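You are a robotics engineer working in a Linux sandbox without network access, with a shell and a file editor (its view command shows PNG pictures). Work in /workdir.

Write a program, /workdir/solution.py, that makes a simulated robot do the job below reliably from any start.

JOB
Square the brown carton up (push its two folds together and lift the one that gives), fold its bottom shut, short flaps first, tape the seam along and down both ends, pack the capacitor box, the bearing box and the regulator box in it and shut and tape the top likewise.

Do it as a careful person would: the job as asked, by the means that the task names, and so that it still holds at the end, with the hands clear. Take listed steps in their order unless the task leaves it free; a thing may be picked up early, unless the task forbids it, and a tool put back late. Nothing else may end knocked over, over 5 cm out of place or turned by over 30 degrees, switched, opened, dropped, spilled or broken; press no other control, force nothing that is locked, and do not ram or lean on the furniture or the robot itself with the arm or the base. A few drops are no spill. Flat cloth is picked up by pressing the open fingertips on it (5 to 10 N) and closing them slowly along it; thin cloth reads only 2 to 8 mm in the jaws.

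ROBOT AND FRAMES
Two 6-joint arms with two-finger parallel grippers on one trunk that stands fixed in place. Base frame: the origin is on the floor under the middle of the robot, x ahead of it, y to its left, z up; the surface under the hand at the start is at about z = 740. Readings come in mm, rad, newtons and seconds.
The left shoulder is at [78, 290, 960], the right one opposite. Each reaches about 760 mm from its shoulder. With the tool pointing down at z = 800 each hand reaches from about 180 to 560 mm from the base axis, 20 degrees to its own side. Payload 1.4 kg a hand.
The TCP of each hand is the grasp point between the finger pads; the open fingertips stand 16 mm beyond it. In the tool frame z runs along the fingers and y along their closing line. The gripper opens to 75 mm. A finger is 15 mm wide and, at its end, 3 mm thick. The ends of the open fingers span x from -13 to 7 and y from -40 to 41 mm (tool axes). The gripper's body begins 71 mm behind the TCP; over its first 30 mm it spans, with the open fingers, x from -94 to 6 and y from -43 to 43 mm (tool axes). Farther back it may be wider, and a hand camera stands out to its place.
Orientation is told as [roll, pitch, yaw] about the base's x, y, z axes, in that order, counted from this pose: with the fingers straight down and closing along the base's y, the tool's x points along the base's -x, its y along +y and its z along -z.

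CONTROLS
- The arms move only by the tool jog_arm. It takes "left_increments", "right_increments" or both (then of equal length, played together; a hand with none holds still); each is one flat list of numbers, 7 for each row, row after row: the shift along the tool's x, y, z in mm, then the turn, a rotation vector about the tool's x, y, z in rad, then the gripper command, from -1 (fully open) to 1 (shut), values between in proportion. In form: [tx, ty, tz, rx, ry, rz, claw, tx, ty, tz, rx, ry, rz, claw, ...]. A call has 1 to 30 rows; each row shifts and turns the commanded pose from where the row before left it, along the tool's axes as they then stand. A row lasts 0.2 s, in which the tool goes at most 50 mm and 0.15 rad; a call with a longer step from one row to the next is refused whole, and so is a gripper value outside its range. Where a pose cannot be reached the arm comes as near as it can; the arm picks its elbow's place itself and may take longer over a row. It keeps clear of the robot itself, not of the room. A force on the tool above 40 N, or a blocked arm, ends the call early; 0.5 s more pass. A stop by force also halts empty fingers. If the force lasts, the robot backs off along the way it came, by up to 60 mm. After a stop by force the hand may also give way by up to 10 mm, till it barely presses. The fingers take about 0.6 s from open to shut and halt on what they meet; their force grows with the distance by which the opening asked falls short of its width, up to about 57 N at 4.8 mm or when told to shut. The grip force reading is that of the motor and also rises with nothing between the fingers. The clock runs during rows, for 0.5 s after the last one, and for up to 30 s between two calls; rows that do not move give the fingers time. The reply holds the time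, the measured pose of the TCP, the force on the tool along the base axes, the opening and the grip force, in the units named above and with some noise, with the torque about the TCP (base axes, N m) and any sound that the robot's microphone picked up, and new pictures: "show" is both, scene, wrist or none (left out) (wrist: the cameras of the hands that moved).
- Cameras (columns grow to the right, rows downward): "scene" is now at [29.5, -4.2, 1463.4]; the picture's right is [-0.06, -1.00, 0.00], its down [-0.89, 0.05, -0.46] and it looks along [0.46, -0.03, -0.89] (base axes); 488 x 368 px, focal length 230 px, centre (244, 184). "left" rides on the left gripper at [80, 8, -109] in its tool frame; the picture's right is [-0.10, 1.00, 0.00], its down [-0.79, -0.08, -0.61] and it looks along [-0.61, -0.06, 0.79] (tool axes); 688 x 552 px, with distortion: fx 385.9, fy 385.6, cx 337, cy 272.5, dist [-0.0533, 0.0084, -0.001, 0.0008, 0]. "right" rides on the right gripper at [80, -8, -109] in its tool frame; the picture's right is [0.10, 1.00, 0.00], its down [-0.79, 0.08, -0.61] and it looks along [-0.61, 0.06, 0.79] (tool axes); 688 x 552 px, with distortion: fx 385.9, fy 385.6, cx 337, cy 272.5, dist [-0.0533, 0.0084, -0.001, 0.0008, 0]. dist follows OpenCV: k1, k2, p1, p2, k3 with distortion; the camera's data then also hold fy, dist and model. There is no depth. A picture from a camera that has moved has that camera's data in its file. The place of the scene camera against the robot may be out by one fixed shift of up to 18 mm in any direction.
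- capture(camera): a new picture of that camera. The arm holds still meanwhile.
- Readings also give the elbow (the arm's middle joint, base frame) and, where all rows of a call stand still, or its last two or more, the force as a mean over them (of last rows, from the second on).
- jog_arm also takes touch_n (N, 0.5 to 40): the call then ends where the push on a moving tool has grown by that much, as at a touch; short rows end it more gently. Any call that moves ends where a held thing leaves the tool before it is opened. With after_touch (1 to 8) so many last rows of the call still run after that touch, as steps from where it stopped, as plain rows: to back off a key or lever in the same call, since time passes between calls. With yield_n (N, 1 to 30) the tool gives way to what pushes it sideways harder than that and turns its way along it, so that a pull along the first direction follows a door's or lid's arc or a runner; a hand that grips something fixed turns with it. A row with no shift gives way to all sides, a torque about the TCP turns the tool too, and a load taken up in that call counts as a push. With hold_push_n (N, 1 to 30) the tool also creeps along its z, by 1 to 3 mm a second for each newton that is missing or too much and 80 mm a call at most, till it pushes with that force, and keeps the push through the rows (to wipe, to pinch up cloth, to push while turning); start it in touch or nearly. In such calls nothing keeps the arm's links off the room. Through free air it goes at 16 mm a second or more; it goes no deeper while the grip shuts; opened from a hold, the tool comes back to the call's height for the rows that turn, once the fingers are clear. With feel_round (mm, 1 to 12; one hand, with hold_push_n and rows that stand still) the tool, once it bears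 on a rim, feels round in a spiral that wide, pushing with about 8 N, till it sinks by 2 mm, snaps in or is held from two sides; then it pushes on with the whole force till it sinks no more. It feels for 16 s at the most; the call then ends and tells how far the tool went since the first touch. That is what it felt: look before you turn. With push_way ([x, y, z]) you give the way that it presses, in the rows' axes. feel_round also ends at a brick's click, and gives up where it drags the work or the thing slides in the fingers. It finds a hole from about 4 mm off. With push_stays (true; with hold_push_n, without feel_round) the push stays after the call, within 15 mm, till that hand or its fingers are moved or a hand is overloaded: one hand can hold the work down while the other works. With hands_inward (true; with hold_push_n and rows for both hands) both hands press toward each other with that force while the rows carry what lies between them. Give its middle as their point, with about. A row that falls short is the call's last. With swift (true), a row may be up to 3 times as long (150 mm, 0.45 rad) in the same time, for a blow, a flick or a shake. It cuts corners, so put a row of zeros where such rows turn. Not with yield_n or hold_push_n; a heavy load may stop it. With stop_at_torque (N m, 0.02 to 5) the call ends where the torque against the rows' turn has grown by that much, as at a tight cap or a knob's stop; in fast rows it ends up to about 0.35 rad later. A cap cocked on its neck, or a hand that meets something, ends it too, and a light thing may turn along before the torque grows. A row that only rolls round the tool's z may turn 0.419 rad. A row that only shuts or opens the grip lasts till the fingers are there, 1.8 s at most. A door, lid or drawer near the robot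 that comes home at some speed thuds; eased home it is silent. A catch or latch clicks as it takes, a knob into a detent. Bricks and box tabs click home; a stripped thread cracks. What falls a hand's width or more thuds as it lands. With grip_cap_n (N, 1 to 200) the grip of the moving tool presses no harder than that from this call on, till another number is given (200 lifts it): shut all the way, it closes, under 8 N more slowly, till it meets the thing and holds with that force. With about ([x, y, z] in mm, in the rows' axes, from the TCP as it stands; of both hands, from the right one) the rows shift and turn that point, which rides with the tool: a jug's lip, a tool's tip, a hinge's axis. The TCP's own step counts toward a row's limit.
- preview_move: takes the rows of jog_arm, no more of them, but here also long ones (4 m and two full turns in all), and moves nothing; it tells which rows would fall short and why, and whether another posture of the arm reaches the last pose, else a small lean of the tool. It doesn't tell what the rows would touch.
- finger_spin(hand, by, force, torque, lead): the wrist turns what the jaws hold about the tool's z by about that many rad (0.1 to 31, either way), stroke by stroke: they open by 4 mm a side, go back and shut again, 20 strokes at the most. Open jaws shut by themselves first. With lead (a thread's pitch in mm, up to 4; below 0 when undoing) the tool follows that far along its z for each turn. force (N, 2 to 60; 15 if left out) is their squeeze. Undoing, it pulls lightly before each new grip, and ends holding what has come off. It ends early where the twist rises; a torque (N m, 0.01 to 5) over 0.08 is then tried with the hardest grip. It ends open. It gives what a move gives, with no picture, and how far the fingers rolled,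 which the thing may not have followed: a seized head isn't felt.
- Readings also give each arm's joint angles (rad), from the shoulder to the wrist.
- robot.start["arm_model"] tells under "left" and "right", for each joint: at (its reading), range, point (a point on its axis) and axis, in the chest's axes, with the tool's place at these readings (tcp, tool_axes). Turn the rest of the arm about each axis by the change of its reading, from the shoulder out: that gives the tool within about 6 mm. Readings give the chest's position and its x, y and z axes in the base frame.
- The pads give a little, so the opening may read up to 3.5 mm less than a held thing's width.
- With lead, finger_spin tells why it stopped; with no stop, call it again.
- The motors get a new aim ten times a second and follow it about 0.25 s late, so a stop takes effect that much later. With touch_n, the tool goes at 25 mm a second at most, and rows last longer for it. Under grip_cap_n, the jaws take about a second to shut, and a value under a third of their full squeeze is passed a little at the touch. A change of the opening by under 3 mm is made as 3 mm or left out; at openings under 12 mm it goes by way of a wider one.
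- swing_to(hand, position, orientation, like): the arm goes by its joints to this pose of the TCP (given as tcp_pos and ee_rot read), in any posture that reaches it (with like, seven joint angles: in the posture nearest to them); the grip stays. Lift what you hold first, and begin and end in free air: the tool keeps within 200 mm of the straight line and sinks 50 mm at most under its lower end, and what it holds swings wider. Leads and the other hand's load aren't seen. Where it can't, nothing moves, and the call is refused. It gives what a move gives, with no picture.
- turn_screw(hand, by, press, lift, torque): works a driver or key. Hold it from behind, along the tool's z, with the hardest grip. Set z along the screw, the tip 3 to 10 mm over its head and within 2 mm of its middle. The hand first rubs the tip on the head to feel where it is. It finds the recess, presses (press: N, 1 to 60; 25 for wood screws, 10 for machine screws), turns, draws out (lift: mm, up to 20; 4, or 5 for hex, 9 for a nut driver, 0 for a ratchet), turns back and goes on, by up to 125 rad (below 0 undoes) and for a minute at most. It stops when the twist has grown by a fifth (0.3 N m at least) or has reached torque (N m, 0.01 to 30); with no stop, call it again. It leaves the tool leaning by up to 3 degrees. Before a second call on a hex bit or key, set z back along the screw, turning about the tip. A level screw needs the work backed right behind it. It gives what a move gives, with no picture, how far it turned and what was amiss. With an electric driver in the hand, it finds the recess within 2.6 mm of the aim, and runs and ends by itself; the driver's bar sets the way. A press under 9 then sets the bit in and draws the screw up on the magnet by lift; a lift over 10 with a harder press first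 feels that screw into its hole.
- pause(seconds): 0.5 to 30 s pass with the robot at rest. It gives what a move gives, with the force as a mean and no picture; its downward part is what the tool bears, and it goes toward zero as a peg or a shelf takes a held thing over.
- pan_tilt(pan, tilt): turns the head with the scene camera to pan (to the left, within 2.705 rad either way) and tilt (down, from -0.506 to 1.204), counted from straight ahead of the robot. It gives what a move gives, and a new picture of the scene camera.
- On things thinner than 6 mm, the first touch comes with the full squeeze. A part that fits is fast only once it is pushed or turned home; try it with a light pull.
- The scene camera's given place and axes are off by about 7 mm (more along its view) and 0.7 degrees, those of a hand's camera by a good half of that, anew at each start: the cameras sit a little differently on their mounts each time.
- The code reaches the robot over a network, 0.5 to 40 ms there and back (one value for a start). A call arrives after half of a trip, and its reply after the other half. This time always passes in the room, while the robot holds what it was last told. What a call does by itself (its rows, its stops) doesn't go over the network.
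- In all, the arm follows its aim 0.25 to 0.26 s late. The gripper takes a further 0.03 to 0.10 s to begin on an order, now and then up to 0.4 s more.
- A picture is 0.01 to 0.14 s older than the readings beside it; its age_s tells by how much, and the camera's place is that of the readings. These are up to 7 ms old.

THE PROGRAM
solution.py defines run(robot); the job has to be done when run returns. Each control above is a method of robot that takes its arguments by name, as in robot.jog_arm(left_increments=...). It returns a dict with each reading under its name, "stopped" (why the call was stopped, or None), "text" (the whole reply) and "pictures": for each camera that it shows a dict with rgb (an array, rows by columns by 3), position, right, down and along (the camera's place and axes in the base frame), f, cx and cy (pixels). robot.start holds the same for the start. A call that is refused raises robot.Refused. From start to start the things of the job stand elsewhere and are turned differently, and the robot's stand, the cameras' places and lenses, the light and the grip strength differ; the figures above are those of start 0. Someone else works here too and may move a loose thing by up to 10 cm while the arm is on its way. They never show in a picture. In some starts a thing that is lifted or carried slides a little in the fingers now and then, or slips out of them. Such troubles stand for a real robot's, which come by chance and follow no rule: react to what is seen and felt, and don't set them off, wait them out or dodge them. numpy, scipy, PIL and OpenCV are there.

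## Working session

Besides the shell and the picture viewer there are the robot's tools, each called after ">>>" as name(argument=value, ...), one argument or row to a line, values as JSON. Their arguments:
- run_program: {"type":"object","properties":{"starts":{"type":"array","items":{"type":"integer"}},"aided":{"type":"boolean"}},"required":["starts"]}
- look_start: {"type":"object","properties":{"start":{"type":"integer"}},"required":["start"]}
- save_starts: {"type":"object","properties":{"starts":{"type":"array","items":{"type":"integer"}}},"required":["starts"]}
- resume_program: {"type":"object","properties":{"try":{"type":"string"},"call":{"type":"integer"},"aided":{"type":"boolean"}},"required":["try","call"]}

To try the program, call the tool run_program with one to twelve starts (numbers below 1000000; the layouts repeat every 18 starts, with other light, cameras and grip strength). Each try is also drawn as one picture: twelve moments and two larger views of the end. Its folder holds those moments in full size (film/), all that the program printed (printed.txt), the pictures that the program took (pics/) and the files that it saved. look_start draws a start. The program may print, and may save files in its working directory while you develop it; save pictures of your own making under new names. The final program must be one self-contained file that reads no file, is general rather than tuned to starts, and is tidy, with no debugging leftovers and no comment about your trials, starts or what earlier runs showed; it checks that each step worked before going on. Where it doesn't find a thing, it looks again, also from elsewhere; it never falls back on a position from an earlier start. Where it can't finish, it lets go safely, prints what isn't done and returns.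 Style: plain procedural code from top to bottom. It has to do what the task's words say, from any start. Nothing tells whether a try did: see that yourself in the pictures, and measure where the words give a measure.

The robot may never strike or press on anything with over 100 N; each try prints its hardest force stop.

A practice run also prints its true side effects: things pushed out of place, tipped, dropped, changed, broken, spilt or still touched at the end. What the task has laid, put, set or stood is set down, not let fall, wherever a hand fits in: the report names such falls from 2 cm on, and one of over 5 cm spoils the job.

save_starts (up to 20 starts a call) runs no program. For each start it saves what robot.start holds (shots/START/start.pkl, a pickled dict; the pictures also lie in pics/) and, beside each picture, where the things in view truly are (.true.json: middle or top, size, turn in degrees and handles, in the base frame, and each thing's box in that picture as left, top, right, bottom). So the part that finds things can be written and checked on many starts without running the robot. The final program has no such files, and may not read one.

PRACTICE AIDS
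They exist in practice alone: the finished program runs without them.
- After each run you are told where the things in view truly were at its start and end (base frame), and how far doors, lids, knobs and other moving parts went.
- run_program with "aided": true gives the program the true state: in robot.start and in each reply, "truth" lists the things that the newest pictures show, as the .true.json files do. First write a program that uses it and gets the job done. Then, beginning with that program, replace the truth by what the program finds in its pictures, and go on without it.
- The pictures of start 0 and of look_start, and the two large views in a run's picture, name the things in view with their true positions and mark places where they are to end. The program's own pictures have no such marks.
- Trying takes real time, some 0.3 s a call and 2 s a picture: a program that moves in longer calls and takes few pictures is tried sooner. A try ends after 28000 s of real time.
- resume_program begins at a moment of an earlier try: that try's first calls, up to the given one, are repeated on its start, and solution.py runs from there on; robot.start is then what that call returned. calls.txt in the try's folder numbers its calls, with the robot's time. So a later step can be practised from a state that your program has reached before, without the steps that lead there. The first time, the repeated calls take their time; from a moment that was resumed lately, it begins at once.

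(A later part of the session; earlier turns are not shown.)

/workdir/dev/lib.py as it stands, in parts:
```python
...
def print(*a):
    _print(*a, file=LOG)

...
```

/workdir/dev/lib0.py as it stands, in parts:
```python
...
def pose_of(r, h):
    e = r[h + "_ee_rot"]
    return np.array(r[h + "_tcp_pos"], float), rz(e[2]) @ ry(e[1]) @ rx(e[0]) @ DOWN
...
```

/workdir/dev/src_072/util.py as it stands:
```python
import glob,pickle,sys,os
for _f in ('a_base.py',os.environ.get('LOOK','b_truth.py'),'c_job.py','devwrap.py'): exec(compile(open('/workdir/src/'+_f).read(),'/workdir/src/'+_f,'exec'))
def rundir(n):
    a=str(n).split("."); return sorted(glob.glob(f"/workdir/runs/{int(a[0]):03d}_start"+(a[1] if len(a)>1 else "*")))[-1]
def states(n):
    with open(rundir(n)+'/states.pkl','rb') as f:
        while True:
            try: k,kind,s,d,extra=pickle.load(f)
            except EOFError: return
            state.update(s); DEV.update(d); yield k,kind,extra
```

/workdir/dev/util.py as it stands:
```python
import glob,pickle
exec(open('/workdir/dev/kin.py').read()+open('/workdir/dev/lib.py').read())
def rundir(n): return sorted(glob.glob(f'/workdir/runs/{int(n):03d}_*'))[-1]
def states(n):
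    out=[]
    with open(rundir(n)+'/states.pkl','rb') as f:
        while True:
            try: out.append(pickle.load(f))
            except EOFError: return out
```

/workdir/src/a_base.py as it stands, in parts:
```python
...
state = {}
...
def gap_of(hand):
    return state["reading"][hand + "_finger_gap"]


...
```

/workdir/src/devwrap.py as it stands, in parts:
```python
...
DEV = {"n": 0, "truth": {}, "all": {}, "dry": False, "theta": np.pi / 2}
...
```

```bash
cd /workdir/src; sed -n 690,889p c_job.py
```

```text
    move({"left": [hold, loaded("left", hold, -13 * Z)]}, step=15)


def finish_tape():
    """Rolls on along the seam, leans the blade clear, feels for the near edge and rolls down the wall."""
    level, heard = roller_at()[2] + 3, ""
    for place, lean, pull in ((0, 4, -1), (-30, 9, -1), (-52, 14, -0.5), (-58, 28, 0), (-63, 41, 0), (-68, 54, 0)):
        heard += roll((place, level, lean, pull, 7))
    sight_roller()
    start, _, level = roller_at()
    for place in np.arange(start - 8, -170, -8):
        heard += roll((place, level, 54, 0, 7))
        if roller_at()[2] < level - 11:
            break
    wall = roller_at()[0] + 3
    require(-175 < wall < -95, "the near end wall was missed")
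    heard += roll((wall - 2, level - 16, 57, 0, 0), (wall - 2, level - 29, 60, 0, 0))
    hold_down(-40, 12)
    for depth, push in ((29, 3), (31, 7), (44, 7)):
        heard += roll((roller_at()[0] + 2, level - depth, 60, push, 0))
    roll((roller_at()[0] + 2, level - 58, 60, 7, 0))
    return heard


def cut_tape():
    """Tips the blade against the wall."""
    wall, _, height = roller_at()
    cut = any("snap" in roll((wall, height - (60 - lean) / 3, lean, 4, 0)) for lean in (44, 36, 28, 20, 12))
    roll((wall - 35, -45, 25, 0, 0), (wall - 35, 50, 25, 0, 0))
    return cut


def tape_shown():
    """The share of the seam and of the near end's upper part on which the head camera sees tape."""
    view, (along, across), top = look("scene"), carton_axes(), seam_top()
    line = vec(*[top + place * along for place in range(-100, 101, 20)],
               *[top - (LENGTH / 2 + BOARD) * along - depth * Z for depth in (15, 30)])
    tape, card = (sample(view, view["hsv"][..., 1], line - offset * across) for offset in (0, 50))
    note("tape", (100 * (tape - card)).round())
    return np.mean(tape - card > 0.1)


def withdraw_gun():
    (along, _), top = carton_axes(), seam_top()
    if roller_at()[1] > -100:
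        move({"right": [gun_aim(top + max(roller_at()[0], 0) * along + 60 * Z, along, 10), gun_waiting(top[2] + 60 - TABLE)]})
    move({"right": [gun_waiting()]})
    restore_aim("right")


def tape_seam():
    """Holds the long flaps shut and runs the tape up the far end, along the seam and down the near end."""
    look_at_carton()
    if not carton_near(TAPE_SITE, 25):
        step_aside("left")
        rest_gun()
        slide_carton(TAPE_SITE)
    take_gun()
    press_flaps()
    heard = start_tape()
    hold_down(-65, 55)
    heard += finish_tape()
    cut = cut_tape()
    withdraw_gun()
    now = pose_of("left")
    move({"left": [now, shifted(now, 50 * Z - 30 * carton_axes()[0])]})
    step_aside("left")
    look_at_carton()
    require(tape_shown() == 1 and cut and "snap" not in heard, "the tape does not run from end to end")


# ---------------------------------------------------------------- turning over and packing

def lay_on_side():
    """Lifts the carton between two fingertips off its middle, so that it swings its opening toward the robot."""
    carton = state["carton"]
    look_at_carton()
    lead_carton([(carton["at"] + reach * carton_axes()[1] + height * Z, carton["yaw"])
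                 for reach, height in ((-40, 111), (-40, 190), (-5, 190), (0, 125))], 10, rad(14))
    note("turned")
    look_at_carton()
    require(tape_shown() < 0.5, "the carton did not turn over")
    carton.update(stance="lying", floor=True, flaps=dict.fromkeys(SHUT, 0.0))


def in_carton(aside, height):
    """The left hand upright in the open carton, with its fingers closing across it."""
    along, across = carton_axes()
    tip = state["carton"]["at"] + 5 * along + aside * across + (2 * BOARD + height) * Z
    return leaned_into_reach("left", (tip, axes(-Z, -along)))


def lower_box(aside, level):
    """Lowers the box in the hand, and tells whether it got down to the carton's floor."""
    move({"left": [in_carton(aside, level + 45)]}, step=20)
    settle("left", in_carton(aside, level + 45))
    move({"left": [shifted(state["aim"]["left"], -47 * Z)]}, step=9)
    note("down", pose_of("left")[0] - in_carton(aside, level)[0])
    return pose_of("left")[0][2] < in_carton(aside, level + 16)[0][2]


def pack_box(name, side):
    """Sets a box down on the carton's floor: toward the far (side 1) or the near (-1) wall, or between the others."""
    locate_boxes()
    look_at_carton()
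    take_box(name)
    level = state["box in hand"][2][2]
    over = in_carton(0, level + 200)
    move({"left": route("left", above("left", shifted(over, -175 * carton_axes()[0]), 5), over)})
    confirm_carton()
    move({"left": [in_carton(0, level + 165)]})
    state["carton"]["at"] = state["carton"]["at"] + carton_offset("left")[0] * (1, 1, 0)
    move({"left": [in_carton(0, level + 130), in_carton(8 * side, level + 90)]}, step=20)
    require(any(lower_box(aside, level) for aside in ([15 * side, 22 * side] if side else [3, 10, -4, 16, -10])),
            f"the {name} finds no room in the carton")
    release_box(9)
    move({"left": [in_carton(15 * side, level + 35), in_carton(-16 * side, 60)]}, step=20)
    if side:
        grip("left", 0)
        move({"left": [in_carton(-16 * side, 12)]}, step=12)
        for opening, place in ((20, -8), (38, 0), (52, 3)):
            move({"left": [in_carton(place * side, 12)]}, step=4, opening=opening)
        note("spread")
        grip("left", 40)
    move({"left": [in_carton(0, 70), in_carton(0, 130), over]}, step=25)
    look("left")
    step_aside("left")
    state["packed"].append(name)


# ---------------------------------------------------------------- the job

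def shutting(side):
    return [(f"fold the short flaps of the {side}", fold_short_flaps),
            (f"take the tape gun for the {side}", take_gun),
            (f"fold the far long flap of the {side}", crease_long_flap, "far"),
            (f"fold the near long flap of the {side}", crease_long_flap, "near"),
            (f"tape the {side}", tape_seam),
            (f"lay the tape gun down after the {side}", rest_gun),
            (f"slide the carton back after the {side}", slide_carton, TURNING_SITE)]


STEPS = [("find the things", survey),
         ("clear the work place", clear_work_place),
         ("square the carton up", square_up),
         ("stand the carton bottom up", stand_up, "inverted", WORK_PLACE - 110 * Y, -np.pi / 2),
         *shutting("bottom"),
         ("lay the carton on its side", lay_on_side),
         ("stand the carton upright", stand_up, "upright", WORK_PLACE, PACK_YAW),
         ("pack the capacitor box", pack_box, "capacitor box", 1),
         ("pack the bearing box", pack_box, "bearing box", -1),
         ("pack the regulator box", pack_box, "regulator box", 0),
         *shutting("top"),
         ("put the tape gun back", return_gun)]


def let_go():
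    """Takes the load off the arms and draws them clear. A box is set down; the tape gun stays in the hand."""
    for hand, thing in (("right", "gun in hand"), ("left", "box in hand")):
        if gap_of(hand) < 1 or thing not in state:
            state.pop(thing, None)
            state["holding"].discard(hand)
    if "right" in state["holding"]:
        move({"right": [carrying_gun(shifted(pose_of("right"), height * Z)) for height in (0, 50)]})
        withdraw_gun()
    free = {hand: pose_of(hand) for hand in ("right", "left") if hand not in state["holding"]}
    move(together(free))
    for hand, pose in free.items():
        grip(hand, min(75, gap_of(hand) + 12), grip_cap_n=200)
        back = shifted(pose, -30 * pose[1][:, 2])
        move({hand: [above(hand, back if clearance(hand_spheres(hand, back, 75), *TRUNK) > 30 else pose, 50)]})
        grip(hand, 75)
        step_aside(hand)
    if "left" in state["holding"]:
        move({"left": [above("left", pose_of("left"), TABLE + 230 - pose_of("left")[0][2])]})
        step_aside("left")
        stock_box()
        step_aside("left")


def attempt(step, *arguments):
    """Tries a step up to three times, and lets go before each new try."""
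    for left in reversed(range(3)):
        try:
            return step(*arguments)
        except RuntimeError as trouble:
            note("!!", trouble)
            if not left:
                raise
            if step is not let_go:
                attempt(let_go)


def begin(robot):
    state.clear()
    state.update(robot=robot, reading={name: value for name, value in robot.start.items() if name != "pictures"})
    state.update(aim={hand: pose_of(hand) for hand in SIDE}, opening={hand: 75.0 for hand in SIDE}, holding=set(), astray=set())
    state.update(head=None, mounts={}, white={}, packed=[], handled=set())
    state["bare table"] = vec(*itertools.product(range(280, 570, 10), range(-620, 330, 10), [TABLE]))
    state["carton"] = dict(stance="lying", yaw=-np.pi / 2, skew=rad(2), floor=False, flaps=dict.fromkeys(SHUT, 0.0))
```

```bash
cd /workdir/src; sed -n 1,215p c_job.py
```

```text
# ---------------------------------------------------------------- the small boxes

def carton_walls():
    """Place, direction and size of each wall of the standing carton, as high as its flaps rise."""
    carton, (along, across) = state["carton"], carton_axes()
    height = rim_height() - TABLE + FLAP * np.cos(rad(min(carton["flaps"].values())))
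    return [(carton["at"] + side * offset / 2, carton["yaw"], (*size, height)) for side in (1, -1)
            for offset, size in ((LENGTH * along, (BOARD, WIDTH)), (WIDTH * across, (LENGTH, BOARD)))
            if carton["stance"] != "lying"]


def box_grasp(name):
    """The most upright grasp that is within reach and clear of the other things: pose and span, or None."""
    place, yaw, size = state["boxes"][name]
    obstacles = carton_walls() + [box for other, box in state["boxes"].items() if other != name]
    choices = []
    for quarter, tilt, twist in itertools.product(range(4), range(-40, 31, 10), (0, -12, 12)):
        span = size[1 - quarter % 2]
        along = turn((yaw + quarter * np.pi / 2 + rad(twist)) * Z) @ X
        R = axes(blend(-Z, along, -tilt), along)
        pose = place + max(12, size[2] - 18) * Z - (5 + tilt / 5) * along, R
        if span < 55 and reachable("left", pose, 0.13):
            spheres = hand_spheres("left", pose, span + 25)
            room = min([clearance(spheres, *obstacle) for obstacle in obstacles] + [12])
            cost = abs(tilt) + 2 * abs(twist) - 5 * room + abs(solve_arm("left", pose)[0][5])
            choices.append((cost, pose, span))
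    return min(choices, key=lambda choice: choice[0])[1:] if choices else None


def above(hand, pose, height):
    return leaned_into_reach(hand, shifted(pose, height * Z))


def draw_nearer(name):
    """Drags a box that no grasp reaches toward the shoulder, with the fingertips on its top."""
    top = state["boxes"][name][0] + state["boxes"][name][2] * Z
    out = unit((top - (60, 300, 0)) * (1, 1, 0))
    pose = leaned_into_reach("left", (top + 5 * out, axes(-Z, -out)))
    press = -3 * Z
    move({"left": route("left", above("left", pose, 50))}, opening=15)
    move({"left": [loaded("left", pose, press), loaded("left", shifted(pose, -90 * out), press),
                   shifted(pose, 60 * Z - 90 * out)]}, step=15)
    step_aside("left")
    locate_boxes()


def take_box(name):
    """Picks a box up with the left hand and notes the grasp in the box's own frame."""
    for _ in range(3):
        if not box_grasp(name):
            draw_nearer(name)
    grasp, expected = box_grasp(name), state["boxes"][name][0]
    require(grasp, f"the {name} cannot be reached")
    move({"left": route("left", above("left", grasp[0], 100), above("left", grasp[0], 55))}, opening=75)
    seen = box_in(look("left"), name, expected[2])
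    require(seen and np.linalg.norm(seen[0] - expected) < 30, f"the {name} was moved")
    state["boxes"][name] = seen
    pose, span = box_grasp(name) or grasp
    move({"left": route("left", above("left", pose, 45)) + [pose]}, step=25, opening=span + 25)
    settle("left", pose, 4)
    take_hold("left", name, span, BOX_GRIP)
    note("held", name)
    place, yaw, size = state["boxes"].pop(name)
    state["handled"].add(name)
    state["box in hand"] = name, size, turn(-yaw * Z) @ (pose_of("left")[0] - place), turn(-yaw * Z) @ pose[1]
    move({"left": [above("left", pose_of("left"), 80)]})


def release_box(spare):
    grip("left", min(75, gap_of("left") + spare), grip_cap_n=200)
    state["handled"].discard(state.pop("box in hand")[0])


def stock_place():
    """A free place on the table to the left of the work."""
    def merit(place):
        room = min([np.linalg.norm(place - box[0]) for box in state["boxes"].values()] + [105])
        return room + 3 * min(inside_table(place), 45)

    return max((vec(x, y, TABLE) for x in range(280, 510, 10) for y in np.arange(STOCK_EDGE + 20, 420, 10)), key=merit)


def stock_box():
    """Sets the box in the hand down where it is out of the way and can be taken from straight above."""
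    name, size, tip, R = state["box in hand"]
    place, now = stock_place(), solve_arm("left", state["aim"]["left"])[0]
    choices = []
    for yaw in rad(np.arange(0, 360, 15)):
        pose = place + turn(yaw * Z) @ tip - 2 * Z, turn(yaw * Z) @ R
        fits = reachable("left", pose, 0.12) and reachable("left", shifted(pose, 50 * Z), 0.12)
        choices.append((3 * abs(np.sin(yaw)) + 0.3 * abs(solve_arm("left", pose)[0] - now).max() - 10 * fits, yaw, pose))
    _, yaw, pose = min(choices, key=lambda choice: choice[0])
    move({"left": route("left", above("left", pose, 70)) + [shifted(pose, 25 * Z), shifted(pose, 10 * Z), pose]})
    release_box(22)
    move({"left": [above("left", pose, 80)]})
    state["boxes"][name] = place, yaw, size


def boxes_in_the_way(leeway=0):
    locate_boxes()
    return [name for name, (place, _, _) in sorted(state["boxes"].items(), key=lambda item: -item[1][0][1])
            if place[1] < STOCK_EDGE - leeway or np.hypot(place[0] - 60, place[1] - 300) > 470 + leeway]


def clear_work_place():
    for name in boxes_in_the_way():
        take_box(name)
        stock_box()
    step_aside("left")
    require(not boxes_in_the_way(10), "a box is still in the way")


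# ---------------------------------------------------------------- opening the carton

def carton_axes():
    """Level directions: along the carton to the right, and across it away from the robot."""
    along = turn(state["carton"]["yaw"] * Z) @ X
    return along, np.cross(Z, along)


def poker(hand, point, along, lean, force=0 * Z):
    """The aim for shut fingers that lean along the carton and push with their tip at the point."""
    pose = point, axes(blend(-Z, along, lean), np.cross(along, Z))
    return loaded(hand, leaned_into_reach(hand, pose, force), force)


def at_folds(middle, along, spare, height, force=0.0, press=0.0):
    left, right = (middle + reach * along + height * Z for reach in (-LENGTH / 2 - spare, LENGTH / 2 + WIDTH + spare))
    return {"left": poker("left", left, along, 10, force * along - press * Z),
            "right": poker("right", right, along, 0, -force * along - press / 2 * Z)}


def together(*stations):
    return {hand: [station[hand] for station in stations] for hand in stations[0]}


def slide_flat():
    """Takes the flat carton between two fingertips at its folds and slides it in front of the robot."""
    middle, (along, _) = state["carton"]["at"], carton_axes()
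    goal = vec(432, -50, TABLE)
    move({hand: route(hand, pose) for hand, pose in at_folds(middle, along, 16, 70).items()}, opening=0)
    move(together(at_folds(middle, along, 16, 22)))
    confirm_carton()
    move(together(at_folds(middle, along, 16, -2, 0, 4)), step=7)
    move(together(*(at_folds(middle + t * (goal - middle), unit(along * (1 - t) - Y * t), 0, -2, 7, 4)
                    for t in (0, 0, 0.2, 0.4, 0.6, 0.8, 1))), step=15)
    lag = goal[0] - (pose_of("left")[0] + pose_of("right")[0])[0] / 2
    move(together(at_folds(goal + lag * X, -Y, 0, -2, 7, 4)), step=15)
    state["carton"].update(at=goal, yaw=-np.pi / 2)


def square_up():
    """Pushes the two folds together and lifts the right one over, past square, so that the creases keep."""
    look_at_carton()
    if state["carton"]["skew"] > rad(40):
        return
    slide_flat()
    along, stop, start = -Y, pose_of("left")[0], pose_of("right")[0]

    def station(force, angle, lean, other=-15, spare=0):
        fold = start + WIDTH * (blend(along, Z, angle) - along) + (spare + state["opening"]["right"] / 2) * along
        return {"left": poker("left", stop, along, lean, force * along - 5 * Z),
                "right": poker("right", fold, along, other, force * unit(stop - fold) - 4 * (angle < 2) * Z)}

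    def span_after(*stations):
        move(together(*(station(*numbers) for numbers in stations)), step=10, spin=0.07)
        note("span", np.linalg.norm(pose_of("left")[0] - pose_of("right")[0]) - gap_of("right") / 2)
        return np.linalg.norm(pose_of("left")[0] - pose_of("right")[0]) - gap_of("right") / 2

    # Leaning, with its outer fingertip on the table, the right hand has the inner one at the very crease.
    for opening in (13, 9, 16, 12, 6):
        move(together(station(0, 1, 10, -10, 3), station(0, 3, 10, -25, 14)), step=20)
        grip("right", opening)
        require(span_after((0, 1, 10, -25, 12), (6, 1, 10, -25)) > LENGTH + WIDTH - 25, "the folds were missed")
        flat = span_after((7, 22, 10, -25))
        span_after((24, 22, 10, -25))
        if span_after((8, 22, 12, -25), (8, 32, 18, -20)) < flat - 7:
            break
        span_after((6, 1, 10, -25))
    else:
        require(False, "the folds did not give")
    span_after((6, 38, 30), (4, 45, 40), (3, 60, 50), (2, 75, 62), (3, 90, 62), (3, 105, 62), (3, 120, 62), (3, 132, 62))
    last = station(0, 68, 45, -10, 12)
    away = {"left": poker("left", stop - 40 * along + 70 * Z, along, 30),
            "right": poker("right", last["right"][0] + 50 * along + 40 * Z, along, 0)}
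    move(together(station(0, 110, 62), station(0, 90, 62), station(0, 75, 55), last, away), step=20, spin=0.1)
    step_aside("left", "right")

    look_at_carton()
    require(state["carton"]["skew"] > rad(40), "the carton did not open")


def stand_up(stance, goal, yaw):
    """Pinches the upper near flap of the lying carton and stands the carton on its far side."""
    look_at_carton()
    carton, (along, across) = state["carton"], carton_axes()
    if carton["stance"] == stance:
        return
    wall = WIDTH * blend(along, Z, np.degrees(carton["skew"]))
    start = carton["at"] + wall + 5 * Z - 89 * across
    R = axes(blend(across, -Z, 8), along)
    move({"right": route("right", (start - 30 * across + 130 * Z, R))
          + [(start - 52 * across + height * Z, R) for height in (60, 10)]}, opening=75)
    confirm_carton()
    move({"right": [(start, R)]}, step=20)
    take_hold("right", "flap", BOARD)
    edge = carton["at"] + (HEIGHT / 2 + (FLAP if stance == "inverted" else BOARD / 2)) * across
    foot = goal - turn(-np.pi / 2 * along) @ wall / 2 - BOARD * across

    def tipped(angle, lag=0):
        way = min(angle / 70, 1)
        pivot = edge + way * (foot - edge) + (12 * np.sin(np.pi * way) + 6 * np.sin(2 * rad(angle))) * Z
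        swing = turn(way * (yaw - carton["yaw"]) * Z)
```

```bash
cd /workdir/src; cat devwrap.py | sed -n 1,189p; cat util.py; cat /tmp/a3.py; ls ../runs | tail -12; ls ../runs/089_start65 ../runs/089_start65/pics
```

```text
import sys, pickle, time, os, traceback
np.set_printoptions(precision=1, suppress=True, linewidth=200)
DEV = {"n": 0, "truth": {}, "all": {}, "dry": False, "theta": np.pi / 2}
LOG = open("log.txt", "a", buffering=1) if "/runs/" in os.getcwd() else None


def log(*a):
    print(*a, file=LOG)


def take_truth(r):
    if "truth" in r:
        DEV["truth"] = {t["name"].replace("brown carton ", ""): t for t in r["truth"]}
        DEV["all"].update(DEV["truth"])


_ask = ask
def ask(control, **kw):
    r = _ask(control, **kw)
    DEV["n"] += 1
    take_truth(r)
    std = ('tcp_pos', 'ee_rot', '_ft_', 'finger_', 'joint angles', 'elbow', 'chest', 'head', 'time', 'joints allow', 'pictures', 'stops so far', 'mean force')
    extra = [l for l in r["text"].split("\n") if not any(s in l.split(':')[0] for s in std) and l != 'heard: rip']
    if extra and control == "jog_arm":
        log("  ##", DEV["n"], extra)
    if not DEV["dry"]:
        for c, p in (r.get("pictures") or {}).items():
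            cv2.imwrite(f"c{DEV['n']:04d}_{c}.png", p["rgb"][:, :, ::-1])
        dump(control, {c: {k: v for k, v in p.items() if k != 'rgb'} for c, p in (r.get("pictures") or {}).items()})
    return r


def dump(kind, extra):
    keep = {k: v for k, v in state.items() if k != "robot" and (kind == "step" or k not in ("empty", "view", "bare table"))}
    with open("states.pkl", "ab") as f:
        pickle.dump((DEV["n"], kind, keep, DEV, extra), f)


def true_walls(theta):
    d = vec(np.cos(theta), 0, np.sin(theta)); n = vec(np.sin(theta), 0, -np.cos(theta))
    return {"front": (-75 * d, X, -Z, 110, 50.3), "back": (75 * d, X, Z, 110, 50.3), "left": (-110 * X, d, -n, 75, 46.8), "right": (110 * X, d, n, 75, 46.8)}


def true_carton(T=None):
    T = T or DEV["truth"]
    for k in ("left wall", "right wall", "back wall"):
        if k in T:
            DEV["theta"] = rad(T[k]["now"] if k != "back wall" else 180 - T[k]["now"])
    th = DEV["theta"]
    A, B = [], []
    for k, (m, a, n, hl, hh) in true_walls(th).items():
        t = T.get("brown carton" if k == "front" else k + " wall")
        if t:
            A.append(m + 1.75 * n); B.append(t["centre"])
            if "axis" in t:
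                A.append(m + 1.75 * n - 100 * Y); B.append(vec(*t["centre"]) + 100 * vec(*t["axis"]))
        for e, s in (("top", 1), ("bottom", -1)):
            t = T.get(f"{k} {e} flap")
            if t:
                p = m + 1.75 * n + s * hh * Y
                A.append(p); B.append(t["pivot"])
                A.append(p + 100 * np.cross(s * Y, -n)); B.append(vec(*t["pivot"]) + 100 * vec(*t["axis"]))
                A.append(p + 38.4 * (s * Y * np.cos(rad(t["now"])) - n * np.sin(rad(t["now"])))); B.append(t["centre"])
    if len(A) < 3:
        return None
    A, B = np.array(A), np.array(B, float)
    R = Rotation.align_vectors(B - B.mean(0), A - A.mean(0))[0].as_matrix()
    return B.mean(0) - R @ A.mean(0), R, th


def true_state(T=None):
    cc = true_carton(T)
    if cc is None:
        return {}
    c, C, th = cc
    if C[2, 2] > .7:
        c = c + C @ true_walls(th)["front"][0]
    elif C[2, 2] < -.7:
        c = c + C @ true_walls(th)["back"][0]; th = np.pi - th
    elif C[2, 1] > .7:
        th = np.pi - th
    return dict(at=vec(*c[:2], TABLE), yaw=np.arctan2(C[1, 0], C[0, 0]), skew=th)


def true_gun():
    t = DEV["truth"].get("red tape gun")
    if not t or DEV["dry"]:
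        return None
    p, R = pose_of("right"); G = R @ GUN_GRASP[1].T
    a, b = unit(G @ vec(93.5, 17, 0)), unit(vec(*t["centre"]) - t["handles"][0])
    return vec(*t["centre"]), turn(np.cross(a, b)) @ G


def wrap(name, after):
    f = globals()[name]
    def g(*a, **k):
        r = f(*a, **k)
        if not DEV["dry"] and DEV["truth"]:
            try: after(r, *a, **k)
            except Exception as e: log("  (log failed)", name, repr(e))
        return r
    globals()[name] = g


def _carton(r, view, *st, **k):
    T = true_state()
    if not r or not T: return log("  v carton", DEV["n"], r and "no truth")
    e = np.r_[(r["at"] - T["at"])[:2], np.degrees([r["yaw"] - T["yaw"], r["skew"] - T["skew"]])]
    if np.hypot(*e[:2]) > 12 or abs(e[2]) > 3.5 or abs(e[3]) > 8: log("  v carton", DEV["n"], e.round())


def _box(r, view, name, floor=0):
    t = DEV["truth"].get(name)
    if not r: return log("  v", name, DEV["n"], "unseen")
    if t:
        e = np.r_[(r[0] - t["centre"])[:2], np.degrees(wrapped(r[1] - rad(t["yaw"]), np.pi))]
        DEV["was"] = vec(*t["centre"])
        if np.hypot(*e[:2]) > 14 or abs(e[2]) > 9 or tuple(r[2]) != BOXES[name]: log("  v", name, DEV["n"], "f%.0f" % view["f"], e.round(), r[2])


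def _gun(r, view):
    t = DEV["truth"].get("red tape gun")
    if not r: return log("  v gun", DEV["n"], "unseen")
    if t:
        e = np.r_[r[0] - t["centre"], np.degrees(wrapped(heading(r[1]) - rad(t["yaw"])))]
        if np.linalg.norm(e[:3]) > 18 or abs(e[3]) > 7: log("  v gun", DEV["n"], "f%.0f" % view["f"], e.round(), r[1][2].round(1), t["centre"], t["yaw"], t.get("tilt"))


wrap("carton_in", _carton); wrap("box_in", _box); wrap("gun_in", _gun)


def note(*a):
    if not DEV["dry"] and a and str(a[0])[:2] in ("F ", "sp") and a[0] != "spread":
        return
    if DEV["dry"]:
        return
    T = DEV["truth"]; cc = true_carton(); more = []
    if cc:
        c, C, th = cc
        brief = a and a[0] in ("roll", "offset", "tape")
        more = ["| w=%.0f" % np.degrees(th), " ".join(sorted("".join(w[0] for w in k.split()[1::-1]) + f"={t['now']:.0f}" for k, t in T.items() if "flap" in k and abs(t['now']) > 1.5 and not (C[2, 1] > .7 and 'bottom' in k and abs(t['now'] - 90) < 3))),
                c.round(), "yaw %.0f" % np.degrees(np.arctan2(C[1, 0], C[0, 0]))]
        if abs(C[2]).max() < .9995:
            more += ["tilt", np.degrees(np.arcsin(C[2].clip(-1, 1))).round()]
        for k in BOXES:
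            if k in T and np.linalg.norm(T[k]["centre"] - c) < 100 and DEV["step"][:4] in ("pack", "fold", "retu") and a and a[0][0] != "F":
                more += [k[:3], (C.T @ (T[k]["centre"] - c)).round(), "%.0f/%.0f" % (np.degrees(wrapped(rad(T[k]["yaw"]) - np.arctan2(C[1, 0], C[0, 0]), np.pi)), T[k].get("tilt", 0))]
        if brief:
            more = [c[:2].round()]
        if a and a[0] in ("roll", "sighted"):
            B = np.array([C[:, 0], np.cross(Z, C[:, 0]), Z]); top = c + 52 * Z; g = true_gun()
            p, R = pose_of("right"); G = R @ state["gun in hand"][1].T
            more += ["roller", (B @ (p + G @ (ROLLER - state["gun in hand"][0]) - top)).round(), "lean %.0f" % np.degrees(np.arctan2(G[:, 0] @ B[0], -G[2, 0]))]
            if g:
                more += ["true", (B @ (g[0] + g[1] @ ROLLER - top)).round()]
    if a and a[0] == "held" and T:
        more = [(T[a[1]]["centre"] - DEV["was"]).round()]
    if a and a[0] == "gun held" and T:
        g = true_gun(); more = [(g[1].T @ (pose_of("right")[0] - g[0]) - GUN_GRASP[0]).round()]
    log(" ", DEV["n"], *[round(x, 2) if isinstance(x, float) else x for x in a], *more)


def run(robot):
    begin(robot)
    take_truth(robot.start)
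    first = 0
    if RESUME:
        with open(f"/workdir/runs/{RESUME[0]}/states.pkl", "rb") as f:
            while True:
                n, kind, s, d, extra = pickle.load(f)
                if kind == "step" and n == RESUME[1]:
                    state.update(s); DEV.update(d, dry=DEV["dry"])
                    first = [st[0] for st in STEPS].index(extra)
                    break
    t0 = time.time()
    try:
        for i in range(first, min(len(STEPS), first + COUNT) + 1):
            name = STEPS[i][0] if i < len(STEPS) else "end"
            DEV["step"] = name
            if not DEV["dry"]:
                dump("step", name)
            note("==", name, "t=%.0f real=%.0f" % (state["reading"]["time"], time.time() - t0))
            if i < min(len(STEPS), first + COUNT):
                attempt(*STEPS[i][1:])
    except Exception:
        log(" < ".join(f"{f.name}:{f.lineno}" for f in traceback.extract_tb(sys.exc_info()[2])[:0:-1]), repr(sys.exc_info()[1]))
        note("failed")
import glob,pickle,sys,os
for _f in ('a_base.py',os.environ.get('LOOK','b_look.py'),'c_job.py','devwrap.py'): exec(compile(open('/workdir/src/'+_f).read(),'/workdir/src/'+_f,'exec'))
def rundir(n):
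    a=str(n).split("."); return sorted(glob.glob(f"/workdir/runs/{int(a[0]):03d}_start"+(a[1] if len(a)>1 else "*")))[-1]
def states(n):
    with open(rundir(n)+'/states.pkl','rb') as f:
        while True:
            try: k,kind,s,d,extra=pickle.load(f)
            except EOFError: return
            state.update(s); DEV.update(d); yield k,kind,extra
exec(open('/workdir/src/util.py').read())
a,b=map(int,sys.argv[2].split('-'))
prev=None
for k,kind,extra in states(sys.argv[1]):
    if a<=k<=b and kind=='jog_arm':
        c,C,th=true_carton()
        B = np.array([C[:, 0], np.cross(Z, C[:, 0]), Z])
        r=state['reading']; T=DEV['truth']
        fl=" ".join(sorted("".join(w[0] for w in k.split()[1::-1]) + f"={t['now']:.0f}" for k, t in T.items() if "flap" in k and abs(t['now']) > 1.5 and ('front' in k or 'back' in k)))
        p,R=pose_of('left')
        print(k,c.round(),'tilt %.0f'%np.degrees(C[2,2]),'tip',p.round(),'rel',(B@(p-c)).round(),'FL',(B@r['left_ft_force']).round(), 'gap',gap_of('left'),'roll %.0f'%np.degrees(R[2,1]),fl)
088_start51
088_start54
088_start55
088_start62
088_start63
088_start64
089_start54
089_start62
089_start63
089_start64
089_start65
089_start66
../runs/089_start65:
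c0002_scene.png
c0003_scene.png
c0005_scene.png
c0007_scene.png
c0009_scene.png
c0010_left.png
c0011_right.png
c0012_scene.png
c0013_scene.png
c0014_scene.png
c0016_left.png
c0025_left.png
c0037_scene.png
c0039_left.png
c0051_scene.png
c0053_left.png
calls.txt
film
film.png
log.txt
pics
printed.txt
solution.py
states.pkl

../runs/089_start65/pics:
000_left.json
000_left.png
000_right.json
000_right.png
000_scene.json
000_scene.png
002_scene.json
002_scene.png
003_scene.json
003_scene.png
005_scene.json
005_scene.png
007_scene.json
007_scene.png
009_scene.json
009_scene.png
010_left.json
010_left.png
011_right.json
011_right.png
012_scene.json
012_scene.png
013_scene.json
013_scene.png
014_scene.json
014_scene.png
016_left.json
016_left.png
027_left.json
027_left.png
043_scene.json
043_scene.png
045_left.json
045_left.png
061_scene.json
061_scene.png
063_left.json
063_left.png
```

```bash
cd /workdir/src; cat > /tmp/b.py <<'E'
exec(open('/workdir/src/util.py').read())
a,b=map(int,sys.argv[2].split('-'))
name=sys.argv[3]+' box'
for k,kind,extra in states(sys.argv[1]):
    if a<=k<=b:
        r=state['reading']; T=DEV['truth']; t=T.get(name)
        p,R=pose_of('left')
        print(k,kind,'tip',p.round(),'aim-tip',(state['aim']['left'][0]-p).round(),'z',R[:,2].round(2).tolist(),'y',R[:,1].round(2).tolist(),'F',np.round(r['left_ft_force']),'gap',gap_of('left'),'box',t and (t['centre'],t['yaw'],t.get('tilt')), 'est',state.get('boxes',{}).get(name,[None])[0], np.round(r['left_joint angles'],2).tolist())
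E
python3 /tmp/b.py 89.65 13-42 bearing; cat vt.py
```

```text
13 capture tip [318. 394. 997.] aim-tip [ 1. -0.  3.] z [0.27, 0.1, -0.96] y [-0.34, 0.94, -0.0] F [-1.  0. -2.] gap 0.0 box ([504.0, 117.0, 754.0], 130.0, 0) est None [-0.35, -0.1, 0.0, 1.78, 1.17, 1.57, -0.0]
13 step tip [318. 394. 997.] aim-tip [ 1. -0.  3.] z [0.27, 0.1, -0.96] y [-0.34, 0.94, -0.0] F [-1.  0. -2.] gap 0.0 box ([504.0, 117.0, 754.0], 130.0, 0) est None [-0.35, -0.1, 0.0, 1.78, 1.17, 1.57, -0.0]
14 capture tip [318. 394. 997.] aim-tip [ 1. -0.  3.] z [0.27, 0.1, -0.96] y [-0.34, 0.94, -0.0] F [-1.  0. -2.] gap 0.0 box ([504.0, 117.0, 754.0], 130.0, 0) est None [-0.35, -0.1, 0.0, 1.78, 1.17, 1.57, -0.0]
15 jog_arm tip [442. 233. 830.] aim-tip [-123.  161.  170.] z [0.01, -0.01, -1.0] y [0.73, 0.68, 0.01] F [-3.  0.  2.] gap 74.9 box ([504.0, 117.0, 754.0], 130.0, 0) est [501.6 121.  740. ] [0.24, 0.66, 0.0, 1.49, 0.98, 1.57, -0.58]
16 capture tip [442. 233. 830.] aim-tip [-2. -0. -8.] z [0.01, -0.01, -1.0] y [0.73, 0.68, 0.01] F [-3.  0.  2.] gap 74.9 box ([504.0, 117.0, 754.0], 130.0, 0) est [501.6 121.  740. ] [0.24, 0.66, 0.0, 1.49, 0.98, 1.57, -0.58]
17 jog_arm tip [450. 218. 775.] aim-tip [-10.  14.  47.] z [0.01, -0.01, -1.0] y [0.71, 0.7, 0.0] F [ 0. -1.  2.] gap 74.9 box ([504.0, 117.0, 754.0], 130.0, 0) est [501.6 121.  740. ] [0.26, 0.79, 0.0, 1.49, 0.84, 1.57, -0.53]
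18 jog_arm tip [447. 218. 765.] aim-tip [ 0. -1.  2.] z [0.01, -0.0, -1.0] y [0.71, 0.7, 0.0] F [-2.  1.  0.] gap 74.9 box ([504.0, 117.0, 754.0], 130.0, 0) est [501.6 121.  740. ] [0.26, 0.8, 0.0, 1.51, 0.82, 1.57, -0.53]
19 jog_arm tip [445. 217. 763.] aim-tip [-0. -1. -4.] z [0.01, -0.0, -1.0] y [0.71, 0.7, 0.0] F [-2.  1.  0.] gap 49.7 box ([504.0, 117.0, 754.0], 130.0, 0) est [501.6 121.  740. ] [0.27, 0.8, 0.0, 1.52, 0.81, 1.57, -0.52]
20 jog_arm tip [444. 216. 836.] aim-tip [  1.  -0. -76.] z [-0.01, 0.0, -1.0] y [0.71, 0.7, -0.0] F [ 2.  0. -2.] gap 49.7 box ([504.0, 117.0, 754.0], 130.0, 0) est [501.6 121.  740. ] [0.27, 0.7, 0.0, 1.39, 1.06, 1.57, -0.52]
21 jog_arm tip [286. 278. 763.] aim-tip [158. -61.  81.] z [0.01, -0.0, -1.0] y [0.01, 1.0, 0.0] F [-2.  0.  1.] gap 49.7 box ([504.0, 117.0, 754.0], 130.0, 0) est [501.6 121.  740. ] [0.08, 0.32, 0.0, 2.35, 0.46, 1.57, 0.07]
22 jog_arm tip [286. 278. 762.] aim-tip [-3.  2. -1.] z [0.01, -0.0, -1.0] y [0.0, 1.0, 0.0] F [-0. -1.  1.] gap 71.6 box ([504.0, 117.0, 754.0], 130.0, 0) est [501.6 121.  740. ] [0.08, 0.32, 0.0, 2.35, 0.46, 1.57, 0.08]
23 jog_arm tip [279. 279. 838.] aim-tip [  4.   1. -76.] z [-0.01, 0.0, -1.0] y [0.0, 1.0, 0.0] F [ 0. -0. -0.] gap 71.6 box ([504.0, 117.0, 754.0], 130.0, 0) est [501.6 121.  740. ] [0.08, 0.12, 0.0, 2.23, 0.81, 1.57, 0.08]
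24 jog_arm tip [508. 118. 814.] aim-tip [-224.  162.   27.] z [0.04, -0.02, -1.0] y [0.8, 0.6, 0.03] F [ 3. -1.  0.] gap 74.6 box ([504.0, 117.0, 754.0], 130.0, 0) est [501.6 121.  740. ] [0.43, 1.12, 0.0, 0.71, 1.26, 1.57, -0.5]
25 capture tip [508. 118. 814.] aim-tip [-3. -1. -7.] z [0.04, -0.02, -1.0] y [0.8, 0.6, 0.03] F [ 3. -1.  0.] gap 74.6 box ([504.0, 117.0, 754.0], 130.0, 0) est [501.6 121.  740. ] [0.43, 1.12, 0.0, 0.71, 1.26, 1.57, -0.5]
26 jog_arm tip [517.  94. 772.] aim-tip [-13.  22.  35.] z [0.02, -0.01, -1.0] y [0.67, -0.74, 0.02] F [ 1. -0.  5.] gap 74.8 box ([504.0, 117.0, 754.0], 130.0, 0) est [516.4  98.  740. ] [0.51, 0.99, 0.0, 1.13, 1.0, 1.57, -1.9]
27 jog_arm tip [523.  92. 774.] aim-tip [-11.   2. -22.] z [0.04, -0.01, -1.0] y [0.67, -0.74, 0.03] F [ 0. -0.  4.] gap 0.0 box ([505.0, 118.0, 754.0], 129.0, 0) est [516.4  98.  740. ] [0.51, 0.99, 0.0, 1.13, 0.98, 1.59, -1.9]
28 jog_arm tip [523.  95. 776.] aim-tip [-10.   0. -24.] z [0.04, -0.0, -1.0] y [0.67, -0.74, 0.03] F [ 3. -2.  1.] gap 0.0 box ([505.0, 118.0, 754.0], 129.0, 0) est [516.4  98.  740. ] [0.51, 0.99, 0.0, 1.13, 0.99, 1.59, -1.9]
29 jog_arm tip [523.  94. 776.] aim-tip [ 0. -1. -2.] z [0.04, -0.0, -1.0] y [0.67, -0.74, 0.03] F [ 1. -1.  1.] gap 0.0 box ([505.0, 118.0, 754.0], 129.0, 0) est [516.4  98.  740. ] [0.51, 0.99, 0.0, 1.13, 0.99, 1.59, -1.9]
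30 jog_arm tip [523.  94. 776.] aim-tip [ 0. -1. -2.] z [0.04, -0.0, -1.0] y [0.67, -0.74, 0.03] F [ 1. -1.  2.] gap 0.0 box ([505.0, 118.0, 754.0], 129.0, 0) est [516.4  98.  740. ] [0.51, 0.99, 0.0, 1.13, 0.99, 1.59, -1.9]
31 jog_arm tip [523.  94. 776.] aim-tip [ 0. -1. -2.] z [0.04, -0.0, -1.0] y [0.67, -0.74, 0.03] F [ 0. -1.  1.] gap 0.0 box ([505.0, 118.0, 754.0], 129.0, 0) est [516.4  98.  740. ] [0.51, 0.99, 0.0, 1.13, 0.99, 1.59, -1.9]
32 jog_arm tip [523.  94. 776.] aim-tip [ 0. -1. -2.] z [0.04, -0.0, -1.0] y [0.67, -0.74, 0.03] F [ 1. -0.  0.] gap 0.0 box ([505.0, 118.0, 754.0], 129.0, 0) est [516.4  98.  740. ] [0.51, 0.99, 0.0, 1.13, 0.99, 1.59, -1.9]
33 jog_arm tip [523.  94. 776.] aim-tip [ 0. -1. -2.] z [0.04, -0.0, -1.0] y [0.67, -0.74, 0.03] F [ 2. -1.  0.] gap 12.0 box ([505.0, 118.0, 754.0], 129.0, 0) est [516.4  98.  740. ] [0.51, 0.99, 0.0, 1.13, 0.99, 1.59, -1.9]
34 jog_arm tip [520.  94. 846.] aim-tip [  3.  -2. -72.] z [0.03, 0.0, -1.0] y [0.67, -0.74, 0.02] F [-0.  0. -1.] gap 12.0 box ([505.0, 118.0, 754.0], 129.0, 0) est [516.4  98.  740. ] [0.51, 0.92, 0.0, 0.97, 1.23, 1.59, -1.9]
35 jog_arm tip [520.  95. 847.] aim-tip [ 2. -2.  7.] z [0.03, 0.0, -1.0] y [0.67, -0.74, 0.02] F [ 2. -1.  0.] gap 74.6 box ([505.0, 118.0, 754.0], 129.0, 0) est [516.4  98.  740. ] [0.51, 0.92, 0.0, 0.97, 1.23, 1.59, -1.9]
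36 jog_arm tip [319. 395. 999.] aim-tip [ 203. -302. -145.] z [0.27, 0.1, -0.96] y [-0.34, 0.94, 0.0] F [ 1.  1. -2.] gap 74.6 box ([505.0, 118.0, 754.0], 129.0, 0) est [516.4  98.  740. ] [-0.35, -0.1, 0.0, 1.77, 1.18, 1.57, -0.01]
37 capture tip [319. 395. 999.] aim-tip [-0. -1.  1.] z [0.27, 0.1, -0.96] y [-0.34, 0.94, 0.0] F [ 1.  1. -2.] gap 74.6 box ([505.0, 118.0, 754.0], 129.0, 0) est [516.4  98.  740. ] [-0.35, -0.1, 0.0, 1.77, 1.18, 1.57, -0.01]
38 jog_arm tip [514. 127. 816.] aim-tip [-195.  267.  184.] z [0.02, -0.01, -1.0] y [-0.62, 0.78, -0.02] F [-0. -0.  0.] gap 74.6 box ([505.0, 118.0, 754.0], 129.0, 0) est [506.1 122.7 740. ] [0.29, 1.07, 0.0, 0.79, 1.26, 1.57, 0.96]
39 capture tip [514. 127. 816.] aim-tip [-4. -1. -9.] z [0.02, -0.01, -1.0] y [-0.62, 0.78, -0.02] F [-0. -0.  0.] gap 74.6 box ([505.0, 118.0, 754.0], 129.0, 0) est [506.1 122.7 740. ] [0.29, 1.07, 0.0, 0.79, 1.26, 1.57, 0.96]
40 jog_arm tip [526. 104. 772.] aim-tip [-16.  21.  35.] z [0.03, -0.01, -1.0] y [0.67, -0.74, 0.02] F [ 4. -2.  6.] gap 74.6 box ([505.0, 118.0, 754.0], 129.0, 1) est [523.6 109.2 740. ] [0.48, 1.0, 0.0, 1.12, 1.0, 1.58, -1.92]
41 jog_arm tip [532. 104. 774.] aim-tip [-12.   2. -22.] z [0.05, -0.01, -1.0] y [0.67, -0.74, 0.04] F [-3.  1.  6.] gap 0.0 box ([506.0, 120.0, 754.0], 133.0, 0) est [523.6 109.2 740. ] [0.48, 0.99, 0.0, 1.12, 0.98, 1.59, -1.92]
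42 jog_arm tip [532. 104. 776.] aim-tip [-12.   2. -24.] z [0.05, -0.0, -1.0] y [0.67, -0.74, 0.04] F [ 0. -1. -0.] gap 0.0 box ([506.0, 120.0, 754.0], 133.0, 0) est [523.6 109.2 740. ] [0.48, 0.99, 0.0, 1.12, 0.98, 1.59, -1.92]
import os; 
exec(open('/workdir/src/util.py').read()); DEV['quiet']=1
def pics(run,cams=('scene',)):
    W={}
    for k,kind,extra in states(run):
        if kind in('capture','pan_tilt'):
            for c,p in extra.items():
                if c in cams:
                    p=dict(p,rgb=cv2.imread(f'{rundir(run)}/c{k:04d}_{c}.png')[:,:,::-1].copy())
                    if int(str(run).split('.')[0])<73:
                        state['white']=W; state['mounts']=MOUNTS; state['handled']=set()
                        if 't' not in W:
                            state['bare table']=vec(*itertools.product(range(280, 570, 10), range(-620, 330, 10), [TABLE]))
                            if c=='scene': find_table(view_of(c,p)); W['t']=state['table']
                        state['table']=W.get('t')
                    if 'carton' in state:
                        state['carton'].setdefault('floor',state['carton'].get('taped',False))
                        if state['carton']['stance']=='flat': state['carton']['stance']='lying'
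                    yield k,c,p
MOUNTS={}
tiles=[]
def tile(view,shape,text='',size=320,pad=.15,colour=None):
    im=(cv2.cvtColor(view['hsv'],cv2.COLOR_HSV2BGR)*140).clip(0,255).astype(np.uint8)
    if colour: im=cv2.cvtColor((evidence(view,colour)*127+128).astype(np.uint8),cv2.COLOR_GRAY2BGR)
    P=[project(view,c) for _,c in shape]; A=np.vstack(P).clip(0,im.shape[1::-1]); m=(A.min(0)+A.max(0))/2; r=np.ptp(A,axis=0).max()*(.5+pad)+1; s=size/2/r
    im=cv2.warpAffine(im,np.array([[s,0,size/2-s*m[0]],[0,s,size/2-s*m[1]]]),(size,size),flags=cv2.INTER_CUBIC)
    for p in P: cv2.polylines(im,[cv2.convexHull((((p-m)*s+size/2)*16).clip(-1e6,1e6).astype(np.int32))],True,(0,255,0),1,cv2.LINE_AA,4)
    cv2.putText(im,text,(3,13),0,.45,(255,255,0),1); tiles.append(im)
def sheet(cols=5):
    T=tiles+[tiles[0]*0]*(-len(tiles)%cols); cv2.imwrite('/workdir/pics/s.png',np.vstack([np.hstack(T[i:i+cols]) for i in range(0,len(T),cols)]))
def mount_from_truth(run):
    MOUNTS.clear(); k,c,p=next(pics(run)); v=view_of(c,p); P=[];Q=[]
    for n in BOXES: t=DEV['all'][n]; P.append(vec(*t['centre'][:2],TABLE)); Q.append(project(v,box_in(v,n)[0]))
    t=DEV['all'].get('red tape gun')
    if t and gun_in(v): P.append(vec(*t['centre'])); Q.append(project(v,gun_in(v)[0]))
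    sp=vec([9],[.008])
    def mis(u):
        s,t=sp*u.reshape(2,3); return np.r_[(project(dict(v,place=v['place']+v['axes']@s,axes=v['axes']@turn(t)),vec(*P))-Q).ravel(),u]
    MOUNTS['scene']=sp*least_squares(mis,np.zeros(6)).x.reshape(2,3)
```

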